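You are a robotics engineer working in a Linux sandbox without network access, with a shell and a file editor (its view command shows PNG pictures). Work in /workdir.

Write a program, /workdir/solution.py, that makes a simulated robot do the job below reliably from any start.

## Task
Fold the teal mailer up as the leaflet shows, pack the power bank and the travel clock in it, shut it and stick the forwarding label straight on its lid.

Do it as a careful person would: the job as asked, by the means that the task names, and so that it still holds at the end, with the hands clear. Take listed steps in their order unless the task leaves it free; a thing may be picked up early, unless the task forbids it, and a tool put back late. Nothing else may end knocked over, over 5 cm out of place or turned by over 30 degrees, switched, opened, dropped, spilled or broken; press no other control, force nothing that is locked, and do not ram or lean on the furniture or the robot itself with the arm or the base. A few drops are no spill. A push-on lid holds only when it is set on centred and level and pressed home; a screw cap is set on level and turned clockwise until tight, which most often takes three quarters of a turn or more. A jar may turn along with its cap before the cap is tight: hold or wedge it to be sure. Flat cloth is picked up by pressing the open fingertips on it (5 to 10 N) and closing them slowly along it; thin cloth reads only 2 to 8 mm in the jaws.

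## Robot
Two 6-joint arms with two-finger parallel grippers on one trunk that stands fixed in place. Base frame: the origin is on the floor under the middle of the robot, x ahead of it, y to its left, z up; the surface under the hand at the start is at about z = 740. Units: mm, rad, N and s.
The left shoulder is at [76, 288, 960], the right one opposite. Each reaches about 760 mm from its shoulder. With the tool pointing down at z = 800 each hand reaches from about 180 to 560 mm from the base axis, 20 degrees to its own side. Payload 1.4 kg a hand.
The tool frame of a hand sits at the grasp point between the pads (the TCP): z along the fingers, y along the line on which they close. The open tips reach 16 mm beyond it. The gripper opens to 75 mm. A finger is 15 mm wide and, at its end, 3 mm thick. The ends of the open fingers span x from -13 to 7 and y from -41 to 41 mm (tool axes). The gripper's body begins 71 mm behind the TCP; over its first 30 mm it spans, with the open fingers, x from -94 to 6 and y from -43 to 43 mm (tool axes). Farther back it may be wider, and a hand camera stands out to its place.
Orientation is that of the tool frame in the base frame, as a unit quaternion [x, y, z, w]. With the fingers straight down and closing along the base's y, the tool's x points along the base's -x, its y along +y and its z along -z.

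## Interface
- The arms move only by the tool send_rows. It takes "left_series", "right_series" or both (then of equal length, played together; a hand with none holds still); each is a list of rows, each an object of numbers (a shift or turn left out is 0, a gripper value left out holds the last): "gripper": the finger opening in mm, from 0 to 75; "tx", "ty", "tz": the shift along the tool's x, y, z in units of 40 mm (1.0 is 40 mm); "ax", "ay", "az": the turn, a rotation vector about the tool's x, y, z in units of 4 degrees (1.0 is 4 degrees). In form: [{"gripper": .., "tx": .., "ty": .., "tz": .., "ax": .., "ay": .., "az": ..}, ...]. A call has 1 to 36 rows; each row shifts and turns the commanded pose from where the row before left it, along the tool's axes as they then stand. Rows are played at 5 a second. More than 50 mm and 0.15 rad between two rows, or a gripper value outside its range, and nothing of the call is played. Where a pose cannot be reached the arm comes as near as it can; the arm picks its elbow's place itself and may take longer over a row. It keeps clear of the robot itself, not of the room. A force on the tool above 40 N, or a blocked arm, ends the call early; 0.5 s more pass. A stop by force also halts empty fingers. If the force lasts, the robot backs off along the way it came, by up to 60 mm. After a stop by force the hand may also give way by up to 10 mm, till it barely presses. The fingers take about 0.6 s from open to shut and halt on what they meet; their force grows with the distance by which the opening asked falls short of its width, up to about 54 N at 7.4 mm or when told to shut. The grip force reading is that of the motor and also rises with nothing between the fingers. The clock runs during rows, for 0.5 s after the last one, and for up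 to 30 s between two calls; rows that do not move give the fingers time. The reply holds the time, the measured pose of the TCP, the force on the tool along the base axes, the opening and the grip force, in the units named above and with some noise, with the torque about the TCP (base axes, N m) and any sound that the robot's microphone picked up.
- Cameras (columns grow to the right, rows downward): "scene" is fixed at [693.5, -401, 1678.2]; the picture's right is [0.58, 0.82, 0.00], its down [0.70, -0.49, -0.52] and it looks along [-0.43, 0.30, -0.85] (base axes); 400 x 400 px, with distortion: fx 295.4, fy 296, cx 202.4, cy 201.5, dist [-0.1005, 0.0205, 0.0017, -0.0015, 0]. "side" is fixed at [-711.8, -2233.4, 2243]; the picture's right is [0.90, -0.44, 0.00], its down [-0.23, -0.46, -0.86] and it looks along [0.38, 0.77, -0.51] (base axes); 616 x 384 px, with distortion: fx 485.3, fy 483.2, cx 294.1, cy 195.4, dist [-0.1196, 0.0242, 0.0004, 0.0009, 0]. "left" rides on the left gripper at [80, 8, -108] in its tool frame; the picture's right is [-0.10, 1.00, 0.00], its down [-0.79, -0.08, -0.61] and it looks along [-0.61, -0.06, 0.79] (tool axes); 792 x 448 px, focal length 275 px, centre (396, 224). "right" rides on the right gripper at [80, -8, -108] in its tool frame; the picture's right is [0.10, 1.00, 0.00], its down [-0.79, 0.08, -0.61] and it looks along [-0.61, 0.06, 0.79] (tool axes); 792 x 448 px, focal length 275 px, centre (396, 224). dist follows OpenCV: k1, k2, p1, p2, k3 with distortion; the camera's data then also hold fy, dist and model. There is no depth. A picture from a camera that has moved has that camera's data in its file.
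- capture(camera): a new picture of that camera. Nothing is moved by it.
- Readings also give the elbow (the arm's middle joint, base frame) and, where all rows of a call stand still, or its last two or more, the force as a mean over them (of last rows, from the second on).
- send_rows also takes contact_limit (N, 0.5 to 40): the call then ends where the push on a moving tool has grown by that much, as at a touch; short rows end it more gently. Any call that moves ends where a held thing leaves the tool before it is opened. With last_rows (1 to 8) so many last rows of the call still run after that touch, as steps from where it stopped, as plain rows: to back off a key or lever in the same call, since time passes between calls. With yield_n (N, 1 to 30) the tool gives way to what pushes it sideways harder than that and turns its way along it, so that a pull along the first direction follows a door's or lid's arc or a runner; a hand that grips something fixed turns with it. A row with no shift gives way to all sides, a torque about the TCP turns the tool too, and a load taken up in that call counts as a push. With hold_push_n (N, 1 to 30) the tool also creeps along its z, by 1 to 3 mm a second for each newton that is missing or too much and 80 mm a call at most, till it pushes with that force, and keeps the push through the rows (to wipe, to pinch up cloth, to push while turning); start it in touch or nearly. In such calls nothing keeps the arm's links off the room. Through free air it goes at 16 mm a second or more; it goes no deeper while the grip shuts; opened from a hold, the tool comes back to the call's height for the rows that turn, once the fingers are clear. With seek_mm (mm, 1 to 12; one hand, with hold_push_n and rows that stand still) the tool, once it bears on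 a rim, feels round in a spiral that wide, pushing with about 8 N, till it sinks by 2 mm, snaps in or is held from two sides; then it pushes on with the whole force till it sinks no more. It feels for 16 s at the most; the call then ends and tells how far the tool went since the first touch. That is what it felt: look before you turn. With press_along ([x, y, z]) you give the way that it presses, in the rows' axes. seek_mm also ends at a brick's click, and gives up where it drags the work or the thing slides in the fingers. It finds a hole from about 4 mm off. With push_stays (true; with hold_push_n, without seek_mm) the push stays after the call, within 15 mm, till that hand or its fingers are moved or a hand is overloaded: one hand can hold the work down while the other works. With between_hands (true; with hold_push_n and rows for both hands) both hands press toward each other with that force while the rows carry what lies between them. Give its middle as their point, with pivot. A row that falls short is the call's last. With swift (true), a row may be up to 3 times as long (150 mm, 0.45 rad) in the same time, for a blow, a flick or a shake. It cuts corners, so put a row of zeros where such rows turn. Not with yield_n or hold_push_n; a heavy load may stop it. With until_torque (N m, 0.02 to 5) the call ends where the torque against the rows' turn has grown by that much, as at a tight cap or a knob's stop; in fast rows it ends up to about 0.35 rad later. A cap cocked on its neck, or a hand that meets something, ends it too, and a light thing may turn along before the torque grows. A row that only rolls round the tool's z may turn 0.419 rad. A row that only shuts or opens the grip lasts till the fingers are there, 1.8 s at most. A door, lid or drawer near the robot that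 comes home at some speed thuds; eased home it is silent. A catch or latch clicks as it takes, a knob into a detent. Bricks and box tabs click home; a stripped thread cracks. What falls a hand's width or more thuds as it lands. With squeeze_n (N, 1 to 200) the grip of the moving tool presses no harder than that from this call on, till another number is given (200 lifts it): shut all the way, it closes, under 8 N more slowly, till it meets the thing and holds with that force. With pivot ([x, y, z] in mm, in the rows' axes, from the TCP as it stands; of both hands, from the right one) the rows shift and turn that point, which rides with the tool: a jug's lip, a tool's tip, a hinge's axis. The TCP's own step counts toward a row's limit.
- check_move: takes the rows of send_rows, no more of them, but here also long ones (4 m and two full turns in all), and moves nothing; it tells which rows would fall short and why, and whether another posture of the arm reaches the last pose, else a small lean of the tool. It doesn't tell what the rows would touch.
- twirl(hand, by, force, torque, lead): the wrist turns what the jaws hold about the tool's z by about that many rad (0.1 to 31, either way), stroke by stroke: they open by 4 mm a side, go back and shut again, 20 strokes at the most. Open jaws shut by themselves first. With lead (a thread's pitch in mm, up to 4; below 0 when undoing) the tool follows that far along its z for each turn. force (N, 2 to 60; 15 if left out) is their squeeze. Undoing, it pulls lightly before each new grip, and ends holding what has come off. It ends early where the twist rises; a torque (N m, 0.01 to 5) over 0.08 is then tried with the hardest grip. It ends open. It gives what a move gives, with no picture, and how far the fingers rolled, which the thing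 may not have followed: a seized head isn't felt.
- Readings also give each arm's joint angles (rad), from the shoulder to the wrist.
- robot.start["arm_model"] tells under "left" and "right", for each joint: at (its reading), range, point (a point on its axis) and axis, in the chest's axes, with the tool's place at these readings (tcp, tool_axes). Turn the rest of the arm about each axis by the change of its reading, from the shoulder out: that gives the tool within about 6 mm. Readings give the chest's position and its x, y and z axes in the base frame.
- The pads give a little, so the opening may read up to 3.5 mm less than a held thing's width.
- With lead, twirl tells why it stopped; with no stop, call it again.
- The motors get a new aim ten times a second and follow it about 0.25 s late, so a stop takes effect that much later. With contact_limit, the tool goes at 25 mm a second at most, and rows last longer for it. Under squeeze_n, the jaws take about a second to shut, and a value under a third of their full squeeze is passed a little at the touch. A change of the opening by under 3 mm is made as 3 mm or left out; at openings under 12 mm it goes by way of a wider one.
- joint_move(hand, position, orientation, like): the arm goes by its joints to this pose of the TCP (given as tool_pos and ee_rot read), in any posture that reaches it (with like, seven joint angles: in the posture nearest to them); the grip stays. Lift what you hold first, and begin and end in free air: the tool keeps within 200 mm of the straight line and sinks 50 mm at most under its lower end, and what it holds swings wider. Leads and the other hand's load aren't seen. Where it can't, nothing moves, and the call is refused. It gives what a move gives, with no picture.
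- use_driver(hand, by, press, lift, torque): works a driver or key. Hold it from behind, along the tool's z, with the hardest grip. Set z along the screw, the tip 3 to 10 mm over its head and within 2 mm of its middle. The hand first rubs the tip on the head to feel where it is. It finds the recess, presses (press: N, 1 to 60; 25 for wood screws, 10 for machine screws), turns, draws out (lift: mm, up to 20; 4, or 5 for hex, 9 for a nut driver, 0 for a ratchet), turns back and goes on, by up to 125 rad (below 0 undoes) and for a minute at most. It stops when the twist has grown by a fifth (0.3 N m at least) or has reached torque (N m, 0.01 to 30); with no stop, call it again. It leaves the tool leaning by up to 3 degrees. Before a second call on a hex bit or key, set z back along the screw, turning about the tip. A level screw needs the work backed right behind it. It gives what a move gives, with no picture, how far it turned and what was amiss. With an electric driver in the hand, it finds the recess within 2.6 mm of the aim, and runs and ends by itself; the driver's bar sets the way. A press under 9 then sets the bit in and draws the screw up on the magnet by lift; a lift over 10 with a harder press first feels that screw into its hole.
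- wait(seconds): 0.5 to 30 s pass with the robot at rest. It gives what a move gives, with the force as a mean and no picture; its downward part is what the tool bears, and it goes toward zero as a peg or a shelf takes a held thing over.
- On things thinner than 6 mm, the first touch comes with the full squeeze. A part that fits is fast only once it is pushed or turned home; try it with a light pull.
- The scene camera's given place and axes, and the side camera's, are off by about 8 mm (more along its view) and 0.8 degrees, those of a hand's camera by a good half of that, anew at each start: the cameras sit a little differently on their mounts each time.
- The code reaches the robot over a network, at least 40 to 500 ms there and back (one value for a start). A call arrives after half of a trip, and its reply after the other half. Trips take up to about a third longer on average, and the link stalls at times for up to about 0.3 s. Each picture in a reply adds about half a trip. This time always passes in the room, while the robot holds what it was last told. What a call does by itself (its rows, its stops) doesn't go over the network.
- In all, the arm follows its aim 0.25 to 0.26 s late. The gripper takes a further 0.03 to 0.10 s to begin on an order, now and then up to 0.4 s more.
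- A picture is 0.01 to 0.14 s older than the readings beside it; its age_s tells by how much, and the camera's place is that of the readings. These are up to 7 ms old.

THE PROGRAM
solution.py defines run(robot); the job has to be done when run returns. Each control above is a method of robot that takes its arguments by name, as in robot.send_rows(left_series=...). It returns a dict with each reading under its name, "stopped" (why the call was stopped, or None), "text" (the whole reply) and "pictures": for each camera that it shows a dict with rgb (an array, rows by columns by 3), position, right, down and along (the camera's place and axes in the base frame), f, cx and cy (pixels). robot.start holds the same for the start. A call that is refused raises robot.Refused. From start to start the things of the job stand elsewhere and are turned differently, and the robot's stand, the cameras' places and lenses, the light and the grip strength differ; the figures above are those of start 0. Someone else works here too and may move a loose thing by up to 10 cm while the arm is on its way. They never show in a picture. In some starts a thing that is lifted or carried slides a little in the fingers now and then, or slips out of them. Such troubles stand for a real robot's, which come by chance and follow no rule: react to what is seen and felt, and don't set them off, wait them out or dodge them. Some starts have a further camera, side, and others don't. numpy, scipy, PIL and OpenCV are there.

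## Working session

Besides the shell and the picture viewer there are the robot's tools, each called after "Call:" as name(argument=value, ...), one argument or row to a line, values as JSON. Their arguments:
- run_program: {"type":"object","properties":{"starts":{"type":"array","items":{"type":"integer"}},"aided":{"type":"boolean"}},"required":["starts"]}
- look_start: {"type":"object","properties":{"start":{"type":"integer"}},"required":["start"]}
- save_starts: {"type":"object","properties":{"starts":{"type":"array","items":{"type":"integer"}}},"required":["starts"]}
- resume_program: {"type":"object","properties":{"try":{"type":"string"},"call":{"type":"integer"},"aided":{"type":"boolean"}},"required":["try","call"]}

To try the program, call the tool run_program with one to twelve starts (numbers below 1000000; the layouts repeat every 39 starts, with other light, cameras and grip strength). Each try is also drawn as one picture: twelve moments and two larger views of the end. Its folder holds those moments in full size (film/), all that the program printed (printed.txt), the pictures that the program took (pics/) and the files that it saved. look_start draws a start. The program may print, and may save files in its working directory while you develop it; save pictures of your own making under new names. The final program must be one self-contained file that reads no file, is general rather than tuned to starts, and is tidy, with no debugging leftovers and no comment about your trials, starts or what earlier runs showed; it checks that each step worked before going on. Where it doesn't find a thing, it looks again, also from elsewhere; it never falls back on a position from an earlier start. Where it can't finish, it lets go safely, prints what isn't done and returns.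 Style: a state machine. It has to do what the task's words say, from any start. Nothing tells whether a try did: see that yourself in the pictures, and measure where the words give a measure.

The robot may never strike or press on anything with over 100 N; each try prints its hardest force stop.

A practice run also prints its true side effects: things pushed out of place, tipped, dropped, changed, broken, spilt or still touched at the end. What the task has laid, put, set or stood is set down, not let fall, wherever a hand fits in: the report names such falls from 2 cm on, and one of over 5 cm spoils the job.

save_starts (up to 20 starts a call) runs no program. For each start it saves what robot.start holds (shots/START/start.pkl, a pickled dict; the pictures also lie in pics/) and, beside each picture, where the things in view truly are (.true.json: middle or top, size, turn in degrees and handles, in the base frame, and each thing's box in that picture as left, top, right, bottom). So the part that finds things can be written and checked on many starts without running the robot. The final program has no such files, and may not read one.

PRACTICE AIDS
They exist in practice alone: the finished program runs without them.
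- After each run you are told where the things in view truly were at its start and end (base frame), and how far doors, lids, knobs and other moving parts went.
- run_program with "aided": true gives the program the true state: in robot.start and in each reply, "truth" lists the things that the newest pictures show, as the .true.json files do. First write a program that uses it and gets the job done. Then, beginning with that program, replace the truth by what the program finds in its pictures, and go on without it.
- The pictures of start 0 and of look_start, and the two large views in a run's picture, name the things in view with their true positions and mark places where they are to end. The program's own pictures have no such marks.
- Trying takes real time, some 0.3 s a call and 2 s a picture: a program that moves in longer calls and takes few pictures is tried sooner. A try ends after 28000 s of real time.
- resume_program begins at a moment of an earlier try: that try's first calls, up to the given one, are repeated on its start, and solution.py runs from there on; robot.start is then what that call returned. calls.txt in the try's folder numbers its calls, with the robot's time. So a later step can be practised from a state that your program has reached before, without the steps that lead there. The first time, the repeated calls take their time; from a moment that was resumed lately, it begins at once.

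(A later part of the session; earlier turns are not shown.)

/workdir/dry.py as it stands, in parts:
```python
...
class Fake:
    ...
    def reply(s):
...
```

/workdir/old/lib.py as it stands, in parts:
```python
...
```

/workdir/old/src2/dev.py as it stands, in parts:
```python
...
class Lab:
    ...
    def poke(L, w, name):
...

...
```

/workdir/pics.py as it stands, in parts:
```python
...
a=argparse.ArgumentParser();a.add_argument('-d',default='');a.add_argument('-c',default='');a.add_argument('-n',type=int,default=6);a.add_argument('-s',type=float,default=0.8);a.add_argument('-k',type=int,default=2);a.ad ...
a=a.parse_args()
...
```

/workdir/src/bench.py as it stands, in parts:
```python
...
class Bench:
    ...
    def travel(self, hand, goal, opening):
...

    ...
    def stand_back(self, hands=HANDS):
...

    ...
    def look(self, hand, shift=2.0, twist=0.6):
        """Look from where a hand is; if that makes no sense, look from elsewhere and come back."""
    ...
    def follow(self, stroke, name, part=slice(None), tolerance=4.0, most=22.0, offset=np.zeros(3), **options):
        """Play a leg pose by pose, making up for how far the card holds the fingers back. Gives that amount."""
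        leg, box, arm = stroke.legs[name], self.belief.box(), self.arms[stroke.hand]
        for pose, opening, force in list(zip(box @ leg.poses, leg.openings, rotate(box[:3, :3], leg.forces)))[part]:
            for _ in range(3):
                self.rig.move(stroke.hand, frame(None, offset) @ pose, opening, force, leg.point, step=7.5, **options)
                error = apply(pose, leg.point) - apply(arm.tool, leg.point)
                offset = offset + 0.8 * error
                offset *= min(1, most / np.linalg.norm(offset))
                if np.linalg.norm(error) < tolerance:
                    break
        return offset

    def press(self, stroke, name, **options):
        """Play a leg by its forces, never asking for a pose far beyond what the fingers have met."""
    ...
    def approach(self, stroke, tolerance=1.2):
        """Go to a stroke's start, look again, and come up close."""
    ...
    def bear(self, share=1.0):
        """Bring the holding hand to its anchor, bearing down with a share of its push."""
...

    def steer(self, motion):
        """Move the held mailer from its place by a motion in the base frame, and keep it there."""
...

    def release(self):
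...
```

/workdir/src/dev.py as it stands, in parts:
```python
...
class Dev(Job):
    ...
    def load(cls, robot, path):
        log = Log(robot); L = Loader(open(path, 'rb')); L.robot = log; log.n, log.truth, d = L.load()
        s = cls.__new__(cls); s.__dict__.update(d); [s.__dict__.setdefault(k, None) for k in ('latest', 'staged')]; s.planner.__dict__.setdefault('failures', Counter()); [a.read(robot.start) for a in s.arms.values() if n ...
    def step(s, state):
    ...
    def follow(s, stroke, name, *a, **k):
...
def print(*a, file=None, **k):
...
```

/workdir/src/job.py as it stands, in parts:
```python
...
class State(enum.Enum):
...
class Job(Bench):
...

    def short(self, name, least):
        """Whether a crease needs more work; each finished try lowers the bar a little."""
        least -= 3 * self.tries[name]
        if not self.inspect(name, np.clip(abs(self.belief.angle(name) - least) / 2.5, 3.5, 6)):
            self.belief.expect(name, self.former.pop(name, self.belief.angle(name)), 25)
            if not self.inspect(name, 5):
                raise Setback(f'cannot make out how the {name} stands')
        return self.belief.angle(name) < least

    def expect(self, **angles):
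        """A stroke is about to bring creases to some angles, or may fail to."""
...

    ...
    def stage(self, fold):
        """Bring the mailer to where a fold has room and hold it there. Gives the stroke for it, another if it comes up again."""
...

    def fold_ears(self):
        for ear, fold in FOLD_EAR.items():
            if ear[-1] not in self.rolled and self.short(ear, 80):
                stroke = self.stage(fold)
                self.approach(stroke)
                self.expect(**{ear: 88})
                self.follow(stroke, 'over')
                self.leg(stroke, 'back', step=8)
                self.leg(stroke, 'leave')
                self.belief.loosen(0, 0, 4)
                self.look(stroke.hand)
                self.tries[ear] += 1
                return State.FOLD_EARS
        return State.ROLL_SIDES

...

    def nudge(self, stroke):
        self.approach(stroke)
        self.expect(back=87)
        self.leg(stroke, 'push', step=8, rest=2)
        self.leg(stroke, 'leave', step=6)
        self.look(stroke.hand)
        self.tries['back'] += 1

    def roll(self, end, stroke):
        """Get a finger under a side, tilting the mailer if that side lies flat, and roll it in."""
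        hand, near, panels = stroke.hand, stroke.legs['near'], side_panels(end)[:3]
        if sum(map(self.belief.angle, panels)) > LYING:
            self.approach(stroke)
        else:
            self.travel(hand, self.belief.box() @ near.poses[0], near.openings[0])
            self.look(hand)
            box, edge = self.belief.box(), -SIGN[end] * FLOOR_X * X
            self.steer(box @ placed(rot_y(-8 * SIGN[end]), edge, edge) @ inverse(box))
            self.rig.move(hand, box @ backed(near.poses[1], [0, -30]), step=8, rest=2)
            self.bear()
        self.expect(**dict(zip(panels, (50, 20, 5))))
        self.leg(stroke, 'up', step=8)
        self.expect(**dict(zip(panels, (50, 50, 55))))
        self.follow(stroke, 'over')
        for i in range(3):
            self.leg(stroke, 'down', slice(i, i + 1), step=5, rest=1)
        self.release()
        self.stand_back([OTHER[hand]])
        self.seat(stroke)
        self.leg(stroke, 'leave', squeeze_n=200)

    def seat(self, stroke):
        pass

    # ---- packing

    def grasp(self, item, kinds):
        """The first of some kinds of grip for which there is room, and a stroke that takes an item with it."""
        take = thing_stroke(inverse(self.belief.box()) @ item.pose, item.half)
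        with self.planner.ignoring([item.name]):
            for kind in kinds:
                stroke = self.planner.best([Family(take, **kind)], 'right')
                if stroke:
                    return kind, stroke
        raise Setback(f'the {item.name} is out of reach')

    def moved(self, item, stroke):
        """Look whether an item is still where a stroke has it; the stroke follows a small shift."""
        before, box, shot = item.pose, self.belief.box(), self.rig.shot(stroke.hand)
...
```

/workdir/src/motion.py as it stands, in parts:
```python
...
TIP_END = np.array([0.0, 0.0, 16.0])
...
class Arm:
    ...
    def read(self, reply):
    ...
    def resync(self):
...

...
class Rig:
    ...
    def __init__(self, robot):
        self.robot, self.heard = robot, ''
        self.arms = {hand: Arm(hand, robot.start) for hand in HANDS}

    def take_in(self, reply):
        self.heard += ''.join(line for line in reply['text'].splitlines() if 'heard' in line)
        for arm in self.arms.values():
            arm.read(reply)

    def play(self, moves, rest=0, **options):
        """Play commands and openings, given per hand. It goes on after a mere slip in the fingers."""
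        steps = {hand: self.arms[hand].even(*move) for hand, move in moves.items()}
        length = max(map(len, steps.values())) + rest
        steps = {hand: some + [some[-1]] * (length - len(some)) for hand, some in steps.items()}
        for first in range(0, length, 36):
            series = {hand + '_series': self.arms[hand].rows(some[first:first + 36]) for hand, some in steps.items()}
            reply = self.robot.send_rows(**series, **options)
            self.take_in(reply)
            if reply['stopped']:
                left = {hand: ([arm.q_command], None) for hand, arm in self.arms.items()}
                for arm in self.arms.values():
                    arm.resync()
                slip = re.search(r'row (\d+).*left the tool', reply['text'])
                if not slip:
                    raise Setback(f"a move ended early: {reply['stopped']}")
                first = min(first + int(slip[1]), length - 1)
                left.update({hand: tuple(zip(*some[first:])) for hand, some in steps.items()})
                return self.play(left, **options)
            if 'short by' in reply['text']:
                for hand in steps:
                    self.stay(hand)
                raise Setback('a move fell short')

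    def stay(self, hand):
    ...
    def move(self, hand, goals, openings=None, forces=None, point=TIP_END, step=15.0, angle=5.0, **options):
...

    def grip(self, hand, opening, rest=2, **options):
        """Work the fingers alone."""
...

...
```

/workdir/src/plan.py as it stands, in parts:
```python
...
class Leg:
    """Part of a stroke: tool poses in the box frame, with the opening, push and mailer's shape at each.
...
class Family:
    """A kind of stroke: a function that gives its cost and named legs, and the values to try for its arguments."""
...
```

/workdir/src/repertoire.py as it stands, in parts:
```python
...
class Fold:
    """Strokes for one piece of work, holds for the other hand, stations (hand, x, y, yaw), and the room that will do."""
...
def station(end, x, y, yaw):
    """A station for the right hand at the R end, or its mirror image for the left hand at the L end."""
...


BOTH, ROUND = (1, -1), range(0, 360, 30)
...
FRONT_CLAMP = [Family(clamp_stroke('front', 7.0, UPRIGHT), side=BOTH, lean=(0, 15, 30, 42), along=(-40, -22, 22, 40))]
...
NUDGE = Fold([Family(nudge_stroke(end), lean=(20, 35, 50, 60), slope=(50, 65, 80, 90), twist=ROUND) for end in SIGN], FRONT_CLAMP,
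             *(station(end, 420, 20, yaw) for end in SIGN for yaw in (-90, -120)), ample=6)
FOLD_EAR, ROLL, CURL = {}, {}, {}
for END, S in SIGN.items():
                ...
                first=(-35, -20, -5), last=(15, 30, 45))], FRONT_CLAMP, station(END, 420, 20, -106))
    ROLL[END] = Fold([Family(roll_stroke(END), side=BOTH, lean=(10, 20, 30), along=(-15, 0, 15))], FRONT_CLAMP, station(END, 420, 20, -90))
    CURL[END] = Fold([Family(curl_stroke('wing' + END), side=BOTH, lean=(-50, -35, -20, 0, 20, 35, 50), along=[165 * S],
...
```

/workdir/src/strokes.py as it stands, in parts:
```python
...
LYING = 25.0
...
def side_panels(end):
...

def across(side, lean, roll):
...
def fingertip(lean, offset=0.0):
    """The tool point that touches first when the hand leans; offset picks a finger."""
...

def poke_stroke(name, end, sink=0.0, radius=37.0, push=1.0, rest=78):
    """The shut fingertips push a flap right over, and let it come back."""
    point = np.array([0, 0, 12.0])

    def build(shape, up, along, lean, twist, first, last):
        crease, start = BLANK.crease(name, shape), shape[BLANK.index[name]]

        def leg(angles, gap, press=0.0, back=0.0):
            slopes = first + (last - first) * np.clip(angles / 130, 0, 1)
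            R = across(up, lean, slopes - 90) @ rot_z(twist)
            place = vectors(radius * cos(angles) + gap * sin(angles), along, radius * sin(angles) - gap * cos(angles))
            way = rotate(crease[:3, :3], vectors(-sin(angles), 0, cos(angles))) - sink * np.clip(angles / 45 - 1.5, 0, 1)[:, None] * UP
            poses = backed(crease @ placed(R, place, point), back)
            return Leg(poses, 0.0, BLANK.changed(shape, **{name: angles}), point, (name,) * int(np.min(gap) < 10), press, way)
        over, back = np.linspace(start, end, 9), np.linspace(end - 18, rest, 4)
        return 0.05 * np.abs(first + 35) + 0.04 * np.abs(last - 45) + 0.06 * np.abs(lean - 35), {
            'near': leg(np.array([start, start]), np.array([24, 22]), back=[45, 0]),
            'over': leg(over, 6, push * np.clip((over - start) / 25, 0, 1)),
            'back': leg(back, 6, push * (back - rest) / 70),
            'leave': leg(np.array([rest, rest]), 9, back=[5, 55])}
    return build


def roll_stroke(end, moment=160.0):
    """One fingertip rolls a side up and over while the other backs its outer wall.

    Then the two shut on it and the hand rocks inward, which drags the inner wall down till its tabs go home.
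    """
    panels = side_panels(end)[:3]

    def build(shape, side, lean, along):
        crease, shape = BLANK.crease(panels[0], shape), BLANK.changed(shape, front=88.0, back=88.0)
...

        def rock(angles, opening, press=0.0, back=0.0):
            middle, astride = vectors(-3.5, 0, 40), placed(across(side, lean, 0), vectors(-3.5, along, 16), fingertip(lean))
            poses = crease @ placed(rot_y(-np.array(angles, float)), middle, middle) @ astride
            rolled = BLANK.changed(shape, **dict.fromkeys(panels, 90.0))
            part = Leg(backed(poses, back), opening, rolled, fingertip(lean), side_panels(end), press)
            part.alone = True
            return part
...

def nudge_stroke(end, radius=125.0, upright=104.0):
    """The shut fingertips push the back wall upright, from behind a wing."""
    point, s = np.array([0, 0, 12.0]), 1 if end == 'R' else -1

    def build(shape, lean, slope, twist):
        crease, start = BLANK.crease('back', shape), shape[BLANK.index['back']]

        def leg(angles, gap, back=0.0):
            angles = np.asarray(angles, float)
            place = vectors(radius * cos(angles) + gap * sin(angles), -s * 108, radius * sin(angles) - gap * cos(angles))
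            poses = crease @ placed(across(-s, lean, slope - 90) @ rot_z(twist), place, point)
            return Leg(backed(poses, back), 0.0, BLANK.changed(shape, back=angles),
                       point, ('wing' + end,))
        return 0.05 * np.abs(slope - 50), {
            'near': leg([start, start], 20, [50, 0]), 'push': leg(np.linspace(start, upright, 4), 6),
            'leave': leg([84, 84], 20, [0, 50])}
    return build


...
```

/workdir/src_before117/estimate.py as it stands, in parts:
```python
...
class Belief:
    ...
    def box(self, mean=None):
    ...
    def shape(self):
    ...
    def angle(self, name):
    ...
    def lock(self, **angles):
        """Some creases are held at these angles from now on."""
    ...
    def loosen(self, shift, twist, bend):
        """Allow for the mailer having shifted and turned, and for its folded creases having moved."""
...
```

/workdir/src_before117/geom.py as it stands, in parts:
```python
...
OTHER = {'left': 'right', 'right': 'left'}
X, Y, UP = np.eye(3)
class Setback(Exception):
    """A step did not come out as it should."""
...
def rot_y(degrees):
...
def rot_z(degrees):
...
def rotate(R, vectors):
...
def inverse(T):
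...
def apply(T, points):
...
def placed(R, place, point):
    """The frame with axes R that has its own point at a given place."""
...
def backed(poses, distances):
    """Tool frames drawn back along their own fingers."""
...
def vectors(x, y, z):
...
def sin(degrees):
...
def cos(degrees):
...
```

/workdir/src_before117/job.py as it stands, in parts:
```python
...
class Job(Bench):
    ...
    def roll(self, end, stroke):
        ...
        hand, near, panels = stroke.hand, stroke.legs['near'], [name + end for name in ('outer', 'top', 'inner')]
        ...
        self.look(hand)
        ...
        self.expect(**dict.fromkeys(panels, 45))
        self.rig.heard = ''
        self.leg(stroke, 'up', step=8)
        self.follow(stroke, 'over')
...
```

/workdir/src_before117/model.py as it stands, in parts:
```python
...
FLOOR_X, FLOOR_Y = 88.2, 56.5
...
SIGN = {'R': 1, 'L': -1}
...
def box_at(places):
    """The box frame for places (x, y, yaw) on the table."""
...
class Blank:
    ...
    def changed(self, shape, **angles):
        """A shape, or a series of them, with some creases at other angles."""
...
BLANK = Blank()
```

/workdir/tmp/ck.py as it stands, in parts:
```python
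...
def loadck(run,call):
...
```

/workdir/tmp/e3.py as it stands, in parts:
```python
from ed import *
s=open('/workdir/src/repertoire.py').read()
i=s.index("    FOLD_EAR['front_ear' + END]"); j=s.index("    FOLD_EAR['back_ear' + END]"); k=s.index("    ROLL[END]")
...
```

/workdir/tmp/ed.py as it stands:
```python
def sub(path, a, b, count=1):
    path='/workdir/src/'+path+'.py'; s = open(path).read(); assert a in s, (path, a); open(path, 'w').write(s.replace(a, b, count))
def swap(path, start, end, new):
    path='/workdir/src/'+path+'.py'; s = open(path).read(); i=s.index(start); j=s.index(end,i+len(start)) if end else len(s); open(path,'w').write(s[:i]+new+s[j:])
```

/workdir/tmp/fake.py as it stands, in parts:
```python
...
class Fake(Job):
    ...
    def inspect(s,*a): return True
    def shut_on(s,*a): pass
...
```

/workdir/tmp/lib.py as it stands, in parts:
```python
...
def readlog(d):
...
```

```bash
cd /workdir && for s in 47 50 72 83; do echo "## $s"; awk '/XX the tabs|XX a move ended early/{f=1} f' runs/118_start$s/dev.txt | grep -E "look|spy" | head -12 | cut -c1-200 | sed -n '1p;4p;7p;9p;11p'; done; cat src/estimate.py | sed -n 1,175p
```

```text
## 47
475   spy at trouble [417.0, 27.0, 742.0] -89.0 0 b=86 beL=90 beR=86 f=90 feL=90 feR=93 iL=106 oL=90 tL=70 
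490   look l 173 0.93 [419.4  17.1 -90. ] d[ 3. -8. -1.] f=89 b=87 feR=76 beR=86 feL=90? beL=81? oL=51 tL=45?(53) iL=45?(61)
504   look l 260 0.67 [420.   17.4 -90.3] d[ 4. -8. -1.] f=91 b=86 feR=78(74) beR=89 feL=90? beL=81? oL=52 tL=45?(53) iL=45?(61)
541   look l 307 0.96 [426.5  13.1 -94.4] d[ 3. -8. -1.] f=86 b=84 feR=78?(74) beR=89? feL=90? beL=81? oL=51 tL=45?(50) iL=45?(61)
541   look l 148 0.96 [426.5  13.1 -94.3] d[ 3. -8. -1.] f=84 b=84 feR=75 beR=86 feL=90? beL=81? oL=51 tL=45?(50) iL=45?(61)
## 50
424   spy at trouble [429.0, -41.0, 742.0] -100.0 0 b=85 beL=83 beR=84 f=88 feL=85 feR=93 iL=64 oL=51 tL=52 
439   look l 144 0.87 [ 424.   -53.2 -102.3] d[ -5. -11.  -2.] f=87 b=86 feR=78 beR=83 feL=85? beL=82? oL=51 tL=45?(52) iL=45?(64)
452   look l 265 0.68 [ 426.1  -53.2 -102.3] d[ -6. -10.  -2.] f=91 b=84 feR=78 beR=87(84) feL=85? beL=82? oL=51 tL=45?(52) iL=45?(64)
478   spy at trouble [450.0, -52.0, 741.0] -104.0 0 b=87 beL=104 beR=84 f=86 feL=86 feR=76 iL=58 oL=67 tL=58 
493   look r 298 0.95 [ 441.9  -65.  -105.5] d[ -8. -13.  -2.] f=86 b=87 feR=78 beR=83 feL=85? beL=82? oL=51 tL=45?(54) iL=45?
## 72
425   spy at trouble [429.0, -51.0, 742.0] -90.0 0 b=86 beL=83 beR=83 f=89 feL=89 feR=88 iL=62 oL=52 tL=54 
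440   look l 145 0.93 [421.  -56.1 -91. ] d[-8. -5. -1.] f=89 b=87 feR=92?(88) beR=83 feL=90? beL=82? oL=51 tL=45?(54) iL=45?
450   look l 250 0.67 [422.9 -56.5 -91. ] d[-5. -6. -1.] f=88 b=86 feR=88 beR=84 feL=90? beL=82? oL=54 tL=45?(54) iL=45?(62)
488   look l 360 0.94 [428.6 -59.6 -93.1] d[-6. -5. -1.] f=86 b=86 feR=88?(84) beR=82 feL=90? beL=82? oL=51 tL=45?(55) iL=45?
488   look l 126 0.81 [427.  -59.1 -93.1] d[-8. -4. -1.] f=87 b=87 feR=84 beR=83 feL=91? beL=82? oL=50 tL=45?(55) iL=45?
## 83
490   spy at trouble [431.0, -33.0, 741.0] -84.0 0 beR=90 f=88 feR=91 oR=90 tR=22 wR=144 
505   look l 261 0.94 [ 449.9   33.3 -103.4] d[ 7. -8. -0.] f=88 b=88 feR=89? beR=83? wR=30?(88) oR=49 tR=45?(12) iR=45?(1)
505   look r 130 0.88 [ 450.    38.3 -104.2] d[ 7. -3. -1.] f=87 b=88 feR=76 beR=83? wR=30?(88) oR=52 tR=45?(12) iR=45?(1)
517   look l 266 0.94 [ 450.5   33.8 -103.8] d[ 7. -7. -1.] f=87 b=88 feR=76? beR=83? wR=30?(88) oR=49 tR=45?(12) iR=45?(1)
517   look l 204 0.92 [ 449.6   37.9 -103.6] d[ 7. -3. -1.] f=87 b=88 feR=76? beR=83? wR=62(88) oR=51 tR=45?(12) iR=45?(1)


# ---------------------------------------------------------------- what is believed about arms and mailer

TIP = np.array([6.0, 39.2, 15.0])


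class Edges:
    """Places in one picture at which the card's teal face should end, and where it was found to."""

    def __init__(self, shot, points, owner, pixels, normal):
        self.shot, self.points, self.owner, self.found, self.normal = shot, points, owner, pixels, normal
        self.seen, self.miss = np.ones(len(points), bool), np.zeros(len(points))

    def seek(self, reach):
        """Look across each edge, within reach pixels."""
        if len(self.points):
            offsets = np.arange(-reach - 3, reach + 3.01, 0.5)
            line = Colours(sample(self.shot.image, self.found[:, None] + offsets[:, None] * self.normal[:, None]))
            inside, beyond, offsets = line.teal[:, :-12], line.teal[:, 9:-3], offsets[6:-6]
            drop = (line.tint[:, 5:-7] - line.tint[:, 7:-5]) / (np.abs(line.tint[:, :-12]) + 12)
            drop *= (inside > 0.15) & (beyond < inside - 0.12)
            self.miss, height = peaks(drop * np.exp(-(offsets / reach) ** 2 / 3), offsets)
            self.found, self.seen = self.found + self.miss[:, None] * self.normal, height > 0.08
        return self

    def agreement(self, pixels=1.5):
        return self.seen * np.exp(-(self.miss / pixels) ** 4)


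class Belief:
    """One Gaussian over both arms' error terms, the mailer's place and its crease angles."""
    ARM = {'left': slice(0, ArmModel.SIZE), 'right': slice(ArmModel.SIZE, 2 * ArmModel.SIZE)}
    PLACE = slice(2 * ArmModel.SIZE, 2 * ArmModel.SIZE + 6)
    SHAPE = slice(PLACE.stop, PLACE.stop + BLANK.count)
    SIZE = SHAPE.stop
    WOBBLE = np.array([0.7, 0.7, 0.7, 0.2, 0.2, 0.2])
    locked = frozenset(['floor'])

    def __init__(self, models):
        self.models = models
        self.mean = np.r_[ArmModel.MEAN, ArmModel.MEAN, 400, 0, TABLE_Z + CARD / 2, 0, 0, -90, np.zeros(BLANK.count)]
        self.cov = np.diag(np.r_[ArmModel.SPREAD, ArmModel.SPREAD, 30, 30, 0.05, 0.02, 0.02, 8,
                                 np.full(BLANK.count, 0.02)] ** 2)

    def box(self, mean=None):
        place = (self.mean if mean is None else mean)[self.PLACE]
        return frame(rot_z(place[5]) @ rot_exp(np.radians([place[3], place[4], 0])), place[:3])

    @property
    def place(self):
        return self.mean[self.PLACE][[0, 1, 5]]

    @property
    def shape(self):
        return self.mean[self.SHAPE]

    def angle(self, name):
        return self.shape[BLANK.index[name]]

    def doubt(self, name):
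        i = self.SHAPE.start + BLANK.index[name]
        return np.sqrt(self.cov[i, i])

    def reset(self, i, value, spread):
        self.cov[i, :] = self.cov[:, i] = 0
        self.cov[i, i], self.mean[i] = spread ** 2, value

    def expect(self, name, angle, spread):
        self.reset(self.SHAPE.start + BLANK.index[name], angle, spread)

    def put(self, place, shift, twist):
        for k, value, spread in zip((0, 1, 5), place, (shift, shift, twist)):
            self.reset(self.PLACE.start + k, value, spread)

    def lock(self, **angles):
        """Some creases are held at these angles from now on."""
        self.locked |= set(angles)
        for name, angle in angles.items():
            self.expect(name, angle, 1.0)

    def lift(self, height, slack):
        """The mailer is this high over the table and level, give or take some millimetres and degrees."""
        for k, value in ((2, TABLE_Z + CARD / 2 + height), (3, 0), (4, 0)):
            self.reset(self.PLACE.start + k, value, slack + 0.02)

    def loosen(self, shift, twist, bend):
        """Allow for the mailer having shifted and turned, and for its folded creases having moved."""
        spreads = np.zeros(self.SIZE)
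        spreads[self.PLACE] = shift, shift, 0, 0, 0, twist
        spreads[self.SHAPE] = np.where(np.abs(self.shape) > 8, bend, 0.3) * ~np.isin(BLANK.names, list(self.locked))
        self.cov += np.diag(spreads ** 2)

    def gain(self, shot, weights):
        """By how much a planned shot would lessen the doubt about some of the state."""
        jacobian = self.aim(shot, self.mean)
        J, wobble = self.linearise(self.edges(shot, self.mean), jacobian, self.mean)
        J = np.c_[J, wobble]
        H = J.T @ J / 9 + np.diag(np.r_[np.zeros(self.SIZE), self.WOBBLE ** -2])
        H[:self.SIZE, :self.SIZE] += np.linalg.inv(self.cov)
        return weights @ (np.sqrt(np.diag(self.cov)) - np.sqrt(np.diag(np.linalg.inv(H))[:self.SIZE]))

    def see_fingertips(self, shots):
        """Fix the camera's place on the hand from where it sees the open fingertips."""
        hand, pixels = shots[0].hand, fingertip_pixels([shot.image for shot in shots])
        if pixels is None:
            return
        model, part, mean = self.models[hand], self.ARM[hand], self.mean.copy()

        def pixels_at(terms):
            return shots[0].lens.project(apply(inverse(model.true_mount(terms)), [TIP * (1, -1, 1), TIP])).ravel()
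        for _ in range(4):
            now = pixels_at(mean[part])
            H = np.zeros((4, self.SIZE))
            for k in range(24, 30):
                H[:, part.start + k] = (pixels_at(mean[part] + 0.01 * np.eye(ArmModel.SIZE)[k]) - now) / 0.01
            gain = self.cov @ H.T @ np.linalg.inv(H @ self.cov @ H.T + 0.3 ** 2 * np.eye(4))
            mean = self.mean + gain @ (pixels.ravel() - now + H @ (mean - self.mean))
        if np.abs(pixels_at(mean[part]) - pixels.ravel()).max() < 1.5:
            self.adopt(mean, self.cov - gain @ H @ self.cov)

    def aim(self, shot, mean, wobble=np.zeros(6)):
        """Put a shot's camera where a state has it. Gives the camera's change with the arm's terms."""
        C, J = self.models[shot.hand].camera(mean[self.ARM[shot.hand]], shot.q, shot.load, shot.lean)
        shot.camera = frame(rot_exp(np.radians(wobble[3:])) @ C[:3, :3], C[:3, 3] + wobble[:3])
        return J

    def edges(self, shot, mean, panels=None):
        """The edges that a shot should show: those against anything but card, and those whose brown cut is in view."""
        lens, frames = shot.lens, BLANK.frames(mean[self.SHAPE])
        to_camera = inverse(shot.camera) @ self.box(mean)
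        eye = inverse(to_camera)[:3, 3]
        index = np.arange(len(BLANK.owner)) if panels is None else np.flatnonzero(panels[BLANK.owner])
        seen = apply(to_camera, apply(frames[BLANK.owner[index]], BLANK.edge[index]))
        shown = lens.shows(seen)
        index = index[shown][~shot.hidden(seen[shown])]
        panel, cut = frames[BLANK.owner[index]], BLANK.neighbour[index] < 0
        middle, face = apply(panel, BLANK.edge[index]), panel[:, :3, 2]
        along, outward = rotate(panel[:, :3, :3], BLANK.along[index]), rotate(panel[:, :3, :3], BLANK.outward[index])
        distance = np.linalg.norm(middle - eye, axis=1, keepdims=True)
        sight = (middle - eye) / distance
        across = unit(cross(along, sight) + 1e-9)
        across *= np.where((across * outward).sum(1, keepdims=True) < 0, -1, 1)
        step, rise = distance / lens.focal[0] * across, (across * face).sum(1)
        near, far = -np.sign((sight * face).sum(1)) * CARD / 2, np.sign(rise) * CARD / 2
        stripe = cut * np.abs((far - near) * rise) * lens.focal[0] / distance[:, 0]
        rim = middle + far[:, None] * face
        own, inside, just, farther = (BLANK.cast(frames, eye, targets).min(0) for targets in (
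            middle - 0.5 * outward, middle - 2.5 * step, rim + 2 * step, rim + 5 * step))
        keep = (own > 1 - 4 / distance[:, 0]) & (inside < 1 + 16 / distance[:, 0]) & (np.abs((along * sight).sum(1)) < 0.97)
        keep &= np.isinf(just) & np.isinf(farther) | (stripe > 1.5) & (just > 1 - 2 / distance[:, 0])
        lift = np.where(cut, near, far)[keep, None]
        pixels, ahead, aside = (lens.project(apply(to_camera, (middle + shift)[keep] + lift * face[keep]))
                                for shift in (0, along, step))
        normal = unit((ahead - pixels)[:, ::-1] * (1, -1) + 1e-9)
        normal *= np.sign(((aside - pixels) * normal).sum(1, keepdims=True))
        return Edges(shot, BLANK.edge[index[keep]] + lift * UP, BLANK.owner[index[keep]], pixels, normal)

    def linearise(self, edges, camera_jacobian, mean):
        """Work out the edges' misses in pixels. Gives their change with the state and with the picture's wobble."""
        lens, C, box = edges.shot.lens, edges.shot.camera, self.box(mean)
        frames = box @ BLANK.frames(mean[self.SHAPE])
        world = apply(frames[edges.owner], edges.points)
        seen = apply(inverse(C), world)
        seen[:, 2] = np.maximum(seen[:, 2], 5.0)
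        edges.miss = ((edges.found - lens.project(seen)) * edges.normal).sum(1)
        scaled = edges.normal * lens.focal / seen[:, 2:]
        pull = np.c_[scaled, -(scaled * seen[:, :2]).sum(1) / seen[:, 2]] @ C[:3, :3].T
        by_camera = -np.c_[pull, cross(world - C[:3, 3], pull)]
        J = np.zeros((len(world), self.SIZE))
        J[:, self.ARM[edges.shot.hand]] = by_camera @ camera_jacobian
        box_axes = np.c_[box[:3, :2], UP]
        J[:, self.PLACE] = np.c_[pull, np.radians(cross(world - box[:3, 3], pull) @ box_axes)]
        axes, pivots = rotate(frames[:, :3, :3], BLANK.axis), apply(frames, BLANK.pivot)
        swing = cross(world, pull) @ axes.T - pull @ cross(axes, pivots).T
```

```bash
cd /workdir && awk '$1>=449 && $1<=490' runs/118_start83/dev.txt | cut -c1-200; cd tmp; cat rd.py; cat > r3.py <<'E'
from ck import *
j=loadck('118_start83',449); L=readlog('/workdir/runs/118_start83'); box=box_at((425,-40,-85))
for n,name,kw,r,t in L[465:490]:
    if name=='send_rows':
        h='right' if 'right_series' in kw else 'left'; a=j.arms[h]; a.read(r); a.resync(); T=inverse(box)@a.tool
        print(n,h[0],len(kw[h+'_series']),apply(T,TIP_END),'w',a.width,'F',box[:3,:3].T@a.force)
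E
python3 r3.py; cd ..; python3 pics.py -d 118_start83 -c right -f 467 -s .8
```

```text
449   look l 268 0.85 [421.4 -53.4 -90.2] d[ 5. -6. -1.] f=90 b=88 feR=91? beR=81 wR=28
449 == ROLL_SIDES cpu 104 clock 1027
449  take l side=-1 lean=42 along=-22 m=22
455   look l 198 0.71 [420.5 -53.2 -89.4] d[ 5. -6. -0.] f=90 b=88 feR=89? beR=80 wR=32
465  stroke r side=-1 lean=30 along=-15 m=-0
467   look r 297 0.84 [422.9 -50.6 -89.6] d[ 6. -4. -1.] t[-0.2  1.9 -0.3] f=88 b=88 feR=89? beR=83 wR=31
489 XX a move ended early: stopped in row 1 (right hand): the force on the tool passed its limit at 40 N (the readings are from after the stop); the commanded pose is now the measured one roll_sides:2
490   spy at trouble [431.0, -33.0, 741.0] -84.0 0 beR=90 f=88 feR=91 oR=90 tR=22 wR=144 
490 == RECOVER cpu 108 clock 1125
from lib import *
d=glob.glob(f'/workdir/runs/{sys.argv[1]}*')[0]; a,b=map(int,sys.argv[2:4])
for n,name,kw,r,t in readlog(d):
    if a<=n<=b and name=='send_rows':
        for h in HANDS:
            if h+'_series' in kw:
                rows=kw[h+'_series']; sh=40*np.array([[x['tx'],x['ty'],x['tz']] for x in rows])
                print(n,h[0],len(rows),'sum',sh.sum(0),'pos',np.array(r[h+'_tool_pos']),'F',np.array(r[h+'_contact_force']),'w',r[h+'_grip_width'],{k:v for k,v in kw.items() if 'series' not in k})
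465 l 5 [-11.2 -61.3  37.8] w 2.6 F [0.2 3.  7.3]
466 r 18 [263.8 -70.5  39.1] w 3.4 F [-0.1  0.6  2.1]
468 l 6 [-17.8 -59.6  47.6] w 2.6 F [ 3.5  3.7 -0.6]
469 l 3 [-16.3 -62.2  48.2] w 2.6 F [ 0.9  2.3 -1.8]
470 r 12 [212.9 -31.6   5.7] w 3.4 F [-0.2 -2.7  3.3]
471 l 7 [-11.6 -62.1  37.2] w 2.6 F [-4.3 -1.4 10.5]
472 r 27 [111.4 -17.4  86.6] w 50.6 F [11.1 -4.8  8.2]
473 r 5 [111.3 -12.5  74.2] w 45.0 F [13.8 -3.6 10.7]
474 r 7 [109.8 -12.1  74.9] w 44.6 F [16.2  1.3  6.9]
475 r 8 [109.8 -11.7  73.8] w 44.8 F [17.  -3.6 11.9]
476 r 9 [112.1 -10.1  62.6] w 49.8 F [17.8 -6.8 12.7]
477 r 9 [112.3 -10.2  60.8] w 49.8 F [18.1 -4.8 12.9]
478 r 9 [112.4 -10.1  60.9] w 49.8 F [17.4 -5.4 11.9]
479 r 9 [108.   -4.3  62.1] w 49.8 F [19.8 -8.4 18.3]
480 r 9 [108.   -3.9  61.4] w 49.8 F [18.5 -6.2 20.9]
481 r 9 [108.   -3.5  61.3] w 49.9 F [17.4 -7.7 20.8]
482 r 9 [105.   -3.4  60.7] w 42.9 F [ 18.6 -13.4  25. ]
483 r 9 [105.   -3.   60.3] w 42.9 F [17.2 -8.8 27.2]
484 r 9 [105.   -2.6  60.1] w 42.9 F [ 17.2 -10.8  27. ]
485 r 9 [103.   -0.1  62.9] w 38.9 F [ 15.1 -12.   24.9]
486 r 10 [100.8   0.7  65.3] w 33.9 F [ 10.3 -13.3  27.2]
487 r 12 [97.9  2.  64.6] w 27.0 F [  6.6 -13.9  32.5]
488 r 17 [96.1  4.9 64.2] w 16.2 F [  4.  -13.9  32.1]
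489 r 6 [91.1 15.3 70.6] w 5.1 F [ 1.2 -4.6  6.3]Traceback (most recent call last):
  File "/workdir/pics.py", line 13, in <module>
    cv2.imwrite('/workdir/tmp/a.png',mont(ims,a.k,a.s,[f.split('/')[-1][:-4] for f in fs]));print(d,[f.split('/')[-1] for f in fs])
                                     ~~~~^^^^^^^^^^^^^^^^^^^^^^^^^^^^^^^^^^^^^^^^^^^^^^^^^
  File "/workdir/tmp/mont.py", line 9, in mont
    h=max(i.shape[0] for i in ims);w=max(i.shape[1] for i in ims)
ValueError: max() iterable argument is empty
```

```bash
cd /workdir && awk '$1>=170 && $1<=449' runs/118_start83/dev.txt | grep -v "^   !!" | cut -c1-150 | awk '/wR=/{c++} c<2' | tail -22; for s in 42 47 50 53 57 64 69 72 80 83 85 88; do echo -n "$s: "; awk '/== ROLL_SIDES/{f=1} f' runs/118_start$s/dev.txt | awk '/== PACK/{exit} {print}' | grep -oE " (w[LR]|lid)=[-0-9]+\??(\([-0-9]+\))?" | head -12 | sort | uniq | tr '\n' ' '; echo; done
```

```text
184   look r 234 0.95 [405.6 -29.2 246.1] d[10. -5. -1.] f=91 b=86? feR=-26 feL=-25?
184 == FOLD_BACK cpu 21 clock 446
187   look r 230 0.94 [403.8 -27.9 246.2] d[ 8. -4. -1.] f=91 b=89 feR=-26 feL=-25
187 == FOLD_EARS cpu 22 clock 456
187  take l side=-1 lean=30 along=-40 m=8
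190   look l 213 0.93 [402.  -29.8 246.4] d[ 6. -6. -1.] f=90 b=88 feR=-24 feL=-24 beL=-15
202  carry [403.8 -27.9 246.2] [ 420.   20. -122.] [ 418.7   18.8 -122.6]
203  stroke r up=1 along=82 lean=35 twist=150 first=-20 last=30 m=3
205   look r 341 0.90 [ 419.4   20.2 -122.5] d[ 6. -4. -0.] f=92(88) b=87 feR=-23 feL=-25 beL=-14
234   look r 352 0.66 [ 425.8   20.9 -121.2] d[ 6. -6. -1.] f=87 b=88 feR=-25 beR=39 wR=2(39) feL=-25? beL=-13?
234 == FOLD_EARS cpu 32 clock 556
235  stroke r up=1 along=82 lean=45 twist=120 first=-5 last=30 m=14
42: 
47: 
50: 
53: 
57: 
64: 
69: 
72: 
80: 
83:  wR=144  wR=28  wR=30  wR=30?(88)  wR=31  wR=32 
85: 
88: 
```

```bash
cd /workdir && python3 - <<'E'
import sys; sys.path.insert(0,'tmp')
from ed import *
sub('motion',"self.robot, self.heard = robot, ''","self.robot, self.clicks = robot, 0")
sub('motion',"self.heard += ''.join(line for line in reply['text'].splitlines() if 'heard' in line)","self.clicks += sum(line.count('click') for line in reply['text'].splitlines() if 'heard' in line)")
sub('motion',"""                raise Setback('a move fell short')
""","""                if any(len(commands) > 1 for commands, _ in moves.values()):
                    raise Setback('a move fell short')
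""")
swap('strokes','        def rock(','def nudge_stroke(','''        def rock(angles, opening, press=0.0, lever=0.0, back=0.0):
            middle, astride = vectors(-3.5, 0, 40), placed(across(side, lean, 0), vectors(-3.5, along, 16), fingertip(lean))
            poses = crease @ placed(rot_y(-np.array(angles, float)), middle, middle) @ astride
            rolled = BLANK.changed(shape, **dict.fromkeys(panels, 90.0))
            part = Leg(backed(poses, back), opening, rolled, fingertip(lean, -side * lever), side_panels(end), press)
            part.alone = True
            return part
        rise = [(12, 0, 0), (24, 0, 0), (38, 2, 2), (52, 4, 4), (66, 6, 6), (80, 7, 6), (90, 8, 6), (90, 30, 8)]
        return 0.06 * np.abs(lean - 20), {
            'near': leg([(5, 0, 0)] * 2, gap=3 if sum(start) < LYING else 12, back=[70, 30]),
            'up': leg(rise, load=1) if sum(start) < 140 else leg(rise, gap=12),
            'over': leg([(90, 50, 10), (90, 70, 12), (90, 88, 16), (90, 90, 32)], load=1),
            'down': leg([(90, 90, 48), (90, 90, 62), (90, 90, 74)], load=1, drag=1),
            'wide': rock([10], 28.0), 'level': rock([2], 0.0, 10.0, 30), 'seat': rock([6, 11, 16], 0.0, 15.0, 80),
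            'loose': rock([0], 24.0), 'leave': rock([0, 0], 30.0, back=[0, 75])}
    return build


''')
swap('strokes','def poke_stroke(','def roll_stroke(','''def poke_stroke(name, end, rest=78, sink=0.0, radius=37.0):
    """The shut fingertips push a flap to an end angle, and let it come back to rest."""
    point, sense = np.array([0, 0, 12.0]), np.sign(end - rest)

    def build(shape, up, along, lean, twist, first, last):
        crease, start = BLANK.crease(name, shape), shape[BLANK.index[name]]

        def leg(angles, gap, press=0.0, back=0.0):
            slopes, aside = first + (last - first) * np.clip(angles / 130, 0, 1), sense * gap
            R = across(up, lean, slopes - 90) @ rot_z(twist)
            place = vectors(radius * cos(angles) + aside * sin(angles), along, radius * sin(angles) - aside * cos(angles))
            way = rotate(crease[:3, :3], vectors(-sin(angles), 0, cos(angles))) - sink * np.clip(angles / 45 - 1.5, 0, 1)[:, None] * UP
            poses = backed(crease @ placed(R, place, point), back)
            return Leg(poses, 0.0, BLANK.changed(shape, **{name: angles}), point, (name,) * int(np.min(gap) < 10), press, way)
        over, back = np.linspace(start, end, 9), np.linspace(0.78 * end + 0.22 * rest, rest, 4)
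        return 0.05 * np.abs(first + 35) + 0.04 * np.abs(last - 45) + 0.06 * np.abs(lean - 35), {
            'near': leg(np.array([start, start]), np.array([24, 22]), back=[45, 0]),
            'over': leg(over, 6, np.clip((over - start) / 25, 0, 1)),
            'back': leg(back, 6, (back - rest) / 70),
            'leave': leg(np.array([rest, rest]), 9, back=[5, 55])}
    return build


''')
sub('repertoire',"FOLD_EAR, ROLL, CURL = {}, {}, {}","FOLD_EAR, FLATTEN, ROLL, CURL = {}, {}, {}, {}")
sub('repertoire',"    ROLL[END] =","""    FLATTEN[END] = Fold([Family(poke_stroke('wing' + END, -14, rest=0), up=BOTH, along=[178 * S], lean=(0, 20, 40), twist=ROUND,
                                first=(35, 55, 75), last=[130])], FRONT_CLAMP, station(END, 420, 20, -90))
    ROLL[END] =""")
swap('job','    def short(self','    def expect(self','''    def measure(self, name, bar):
        """The angle of a crease, known well enough to tell on which side of a bar it lies."""
        if not self.inspect(name, np.clip(abs(self.belief.angle(name) - bar) / 2.5, 3.5, 6)):
            self.belief.expect(name, self.former.pop(name, self.belief.angle(name)), 25)
            if not self.inspect(name, 5):
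                raise Setback(f'cannot make out how the {name} stands')
        return self.belief.angle(name)

    def short(self, name, least):
        """Whether a crease needs more work; each finished try lowers the bar a little."""
        least -= 3 * self.tries[name]
        return self.measure(name, least) < least

''')
swap('job','    def fold_ears(self','    def nudge(self','''    def poke(self, fold, **angles):
        stroke = self.stage(fold)
        self.approach(stroke)
        self.expect(**angles)
        self.follow(stroke, 'over')
        self.leg(stroke, 'back', step=8)
        self.leg(stroke, 'leave')
        self.belief.loosen(0, 0, 4)
        self.look(stroke.hand)

    def lying(self, end):
        """Whether a side still lies on the table."""
        return sum(map(self.belief.angle, side_panels(end)[:3])) < LYING

    def open_ear(self, ends):
        """An ear, at some ends, that would be in the way of its side."""
        return next((ear for ear in sorted(FOLD_EAR) if ear[-1] in ends and self.lying(ear[-1]) and self.short(ear, 80)), None)

    def fold_ears(self):
        ear = self.open_ear('LR')
        if ear is None:
            return State.ROLL_SIDES
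        wing = {'wing' + ear[-1]: self.belief.angle('wing' + ear[-1])} if ear.startswith('back') else {}
        self.poke(FOLD_EAR[ear], **{ear: 88}, **wing)
        self.tries[ear] += 1
        return State.FOLD_EARS

    def roll_sides(self):
        end = next((end for end in 'LR' if end not in self.rolled), None)
        if end is None:
            return State.PACK
        if self.rig.clicks >= 2:
            self.belief.lock(front=89.5, back=89.5, **dict(zip(side_panels(end), (89.5, 82, 97.5, 89.5, 89.5))))
            self.rolled.add(end)
            self.rig.clicks = 0
            self.look(ROLL[end].stations[0][0], 6, 2)
        elif self.open_ear(end):
            return State.FOLD_EARS
        elif self.measure('wing' + end, 9) > 9:
            self.poke(FLATTEN[end], **{'wing' + end: 0})
        elif not self.rolled and self.short('back', 85):
            self.nudge(self.stage(NUDGE))
        else:
            self.roll(end, self.stage(ROLL[end]))
        return State.ROLL_SIDES

''')
swap('job','    def roll(self, end','    # ---- packing','''    def roll(self, end, stroke):
        """Get a finger under a side, tilting the mailer if that side lies flat, and roll it in."""
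        hand, near, panels = stroke.hand, stroke.legs['near'], side_panels(end)[:3]
        if self.lying(end):
            self.latest = stroke
            self.travel(hand, self.belief.box() @ near.poses[0], near.openings[0])
            self.look(hand)
            box, edge = self.belief.box(), -SIGN[end] * FLOOR_X * X
            self.steer(box @ placed(rot_y(-8 * SIGN[end]), edge, edge) @ inverse(box))
            self.rig.move(hand, box @ backed(near.poses[1], [0, -30]), step=8, rest=2)
            self.bear()
            self.expect(**dict(zip(panels, (50, 10, 3))))
        else:
            self.approach(stroke)
        self.leg(stroke, 'up', step=8)
        self.follow(stroke, 'over')
        self.expect(**dict(zip(panels, (51, 53, 62))))
        for i in range(3):
            self.leg(stroke, 'down', slice(i, i + 1), step=5, rest=1)
        self.release()
        self.stand_back([OTHER[hand]])
        self.seat(stroke)

    def seat(self, stroke):
        """Pinch a rolled side and rock it till its tabs click; pinching it aslant frees tabs that catch on the floor."""
        caught = True
        for _ in range(5):
            self.leg(stroke, 'wide' if caught else 'loose', step=5, angle=4, rest=1)
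            self.rig.grip(stroke.hand, 0, rest=4, squeeze_n=30)
            self.leg(stroke, 'level', angle=2.5, rest=3)
            self.shut_on(stroke.hand, 6, 28)
            caught = self.arms[stroke.hand].width > 11
            if not caught and self.rig.clicks < 2:
                self.leg(stroke, 'seat', angle=2.5, rest=2)
            if self.rig.clicks >= 2:
                break
        self.leg(stroke, 'loose', step=5, angle=4, rest=1, squeeze_n=200)
        self.leg(stroke, 'leave')
        if self.rig.clicks < 2:
            raise Setback('the tabs did not click home')

''')
sub('job',"""        self.rig.heard = ''
""","") if "self.rig.heard = ''" in open('src/job.py').read() else None
sub('bench',"""                if np.linalg.norm(error) < tolerance:
                    break
        return offset""","""                if np.linalg.norm(error) < tolerance:
                    break
            if np.linalg.norm(error) > 32:
                raise Setback(f'something holds the {stroke.hand} hand back')
        return offset""")
sub('dev',"s.planner.__dict__.setdefault('failures', Counter());","s.planner.__dict__.setdefault('failures', Counter()); s.rig.__dict__.setdefault('clicks', 0);")
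E
grep -n "heard" src/*.py; awk '$1>=50 && $1<=190' runs/118_start85/dev.txt | cut -c1-210 | head -50
```

```text
src/motion.py:96:        self.clicks += sum(line.count('click') for line in reply['text'].splitlines() if 'heard' in line)
50   look l 229 0.95 [424.4   3.6 -67.7] d[ 7. -4. -1.]
54   look l 214 0.96 [377.1  44.1 -78.3] d[ 8. -3. -1.]
54  drag [377.1  44.1 -78.3] [ 370.   30. -119.]
57   look l 288 0.94 [377.6  44.4 -78.1] d[ 9. -3. -1.]
61   look l 224 0.96 [ 366.7   30.6 -114.4] d[10. -5. -1.]
62  stroke l side=1 lean=0 along=78 m=12
64   look l 236 0.94 [ 364.1   31.  -114.2] d[ 7. -5. -1.]
74   look l 239 0.92 [ 363.9   30.3 -114.3] d[ 7. -5. -1.] feL=13(9)
74 == RAISE_EAR cpu 16 clock 206
74  stroke l side=1 lean=0 along=78 m=12
76   look l 228 0.95 [ 364.    31.1 -114.4] d[ 7. -4. -1.] feL=12(9)
86   look l 234 0.93 [ 363.6   25.4 -113.9] d[ 7. -4. -1.] feL=17(14)
86 == RAISE_EAR cpu 17 clock 225
86  stroke l side=1 lean=0 along=78 m=12
88   look l 232 0.94 [ 363.5   25.2 -114.1] d[ 7. -4. -1.] feL=17(14)
97   look l 229 0.93 [ 363.4   19.7 -112.9] d[ 6. -3. -1.] feL=22(19)
97 == RAISE_EAR cpu 17 clock 243
97 == RAISE_FRONT cpu 17 clock 243
98  grasp r facing=1 lean=25 tilt=0 skew=0 along=0 m=19
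100   spot power bank [ 435.9 -335.6] 58 [436.0, -331.0, 748.0] -121.0
104   spot power bank [ 436.9 -335.9] 58 [436.0, -331.0, 748.0] -121.0
108  stroke r skew=0 facing=1 lean=25 tilt=0 along=0 m=18
112  drag [ 363.4   19.7 -112.9] [ 310.  -75. -131.]
115   look l 287 0.93 [ 366.1   20.4 -113.3] d[ 9. -3. -1.] feL=20
119 XX a move fell short raise_front:2447 stage:2327 drag:2927 drag:2227 play:1124
120   spy at trouble [324.0, -33.0, 742.0] -123.0 0 feL=19 
120 == RECOVER cpu 20 clock 295
135   look l 313 0.97 [ 326.3  -37.7 -124.4] d[ 4. -3. -1.] feL=19
135   look r 314 0.99 [ 327.3  -38.7 -124.4] d[ 5. -4. -1.] feL=18
135   look l 266 0.97 [ 327.   -38.3 -124.6] d[ 5. -3. -2.] feL=19
135   look r 325 0.98 [ 328.5  -40.4 -124.5] d[ 7. -5. -1.] feL=19
135 == RAISE_FRONT cpu 22 clock 325
135  take r x=80 y=0 facing=150 lean=10 m=17
138   look r 194 0.98 [ 328.9  -38.3 -124.7] d[ 7. -3. -2.] feL=19
141  stroke l side=1 lean=40 along=98 slope=45 middle=0 last=0 m=7
143   look l 229 0.93 [ 327.3  -36.2 -124.3] d[ 5. -1. -1.] feL=19
154   look l 239 0.97 [ 327.4  -40.7 -125.4] d[ 8. -5. -0.] f=43 feL=16
154 == RAISE_FRONT cpu 23 clock 372
154 == FOLD_FRONT cpu 23 clock 372
154  drag [ 327.4  -40.7 -125.4] [ 370.   -5. -143.]
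157   look l 265 0.95 [ 327.9  -39.3 -125.6] d[ 9. -3. -1.] f=43 feL=16
161   look l 251 0.96 [ 369.6   -5.8 -141.9] d[11. -5. -1.] f=42 feL=16
162 XX the right hand has no room for its stroke fold_front:2457 stage:2337 choose:2918 choose:2117
163   spy at trouble [359.0, -1.0, 742.0] -141.0 0 f=42 feL=15 
163 == RECOVER cpu 33 clock 410
175   look l 297 0.97 [ 363.4   -5.8 -141.5] d[ 4. -5. -0.] f=43 feL=16
175   look r 310 0.99 [ 364.1   -6.3 -141.7] d[ 5. -5. -1.] f=41 feL=18
175   look l 166 0.95 [ 364.4   -6.1 -141.8] d[ 5. -5. -1.] f=43 feL=17
175   look r 328 0.98 [ 365.4   -6.9 -141.8] d[ 6. -6. -1.] f=42 feL=19(15)
175 == FOLD_FRONT cpu 35 clock 431
```

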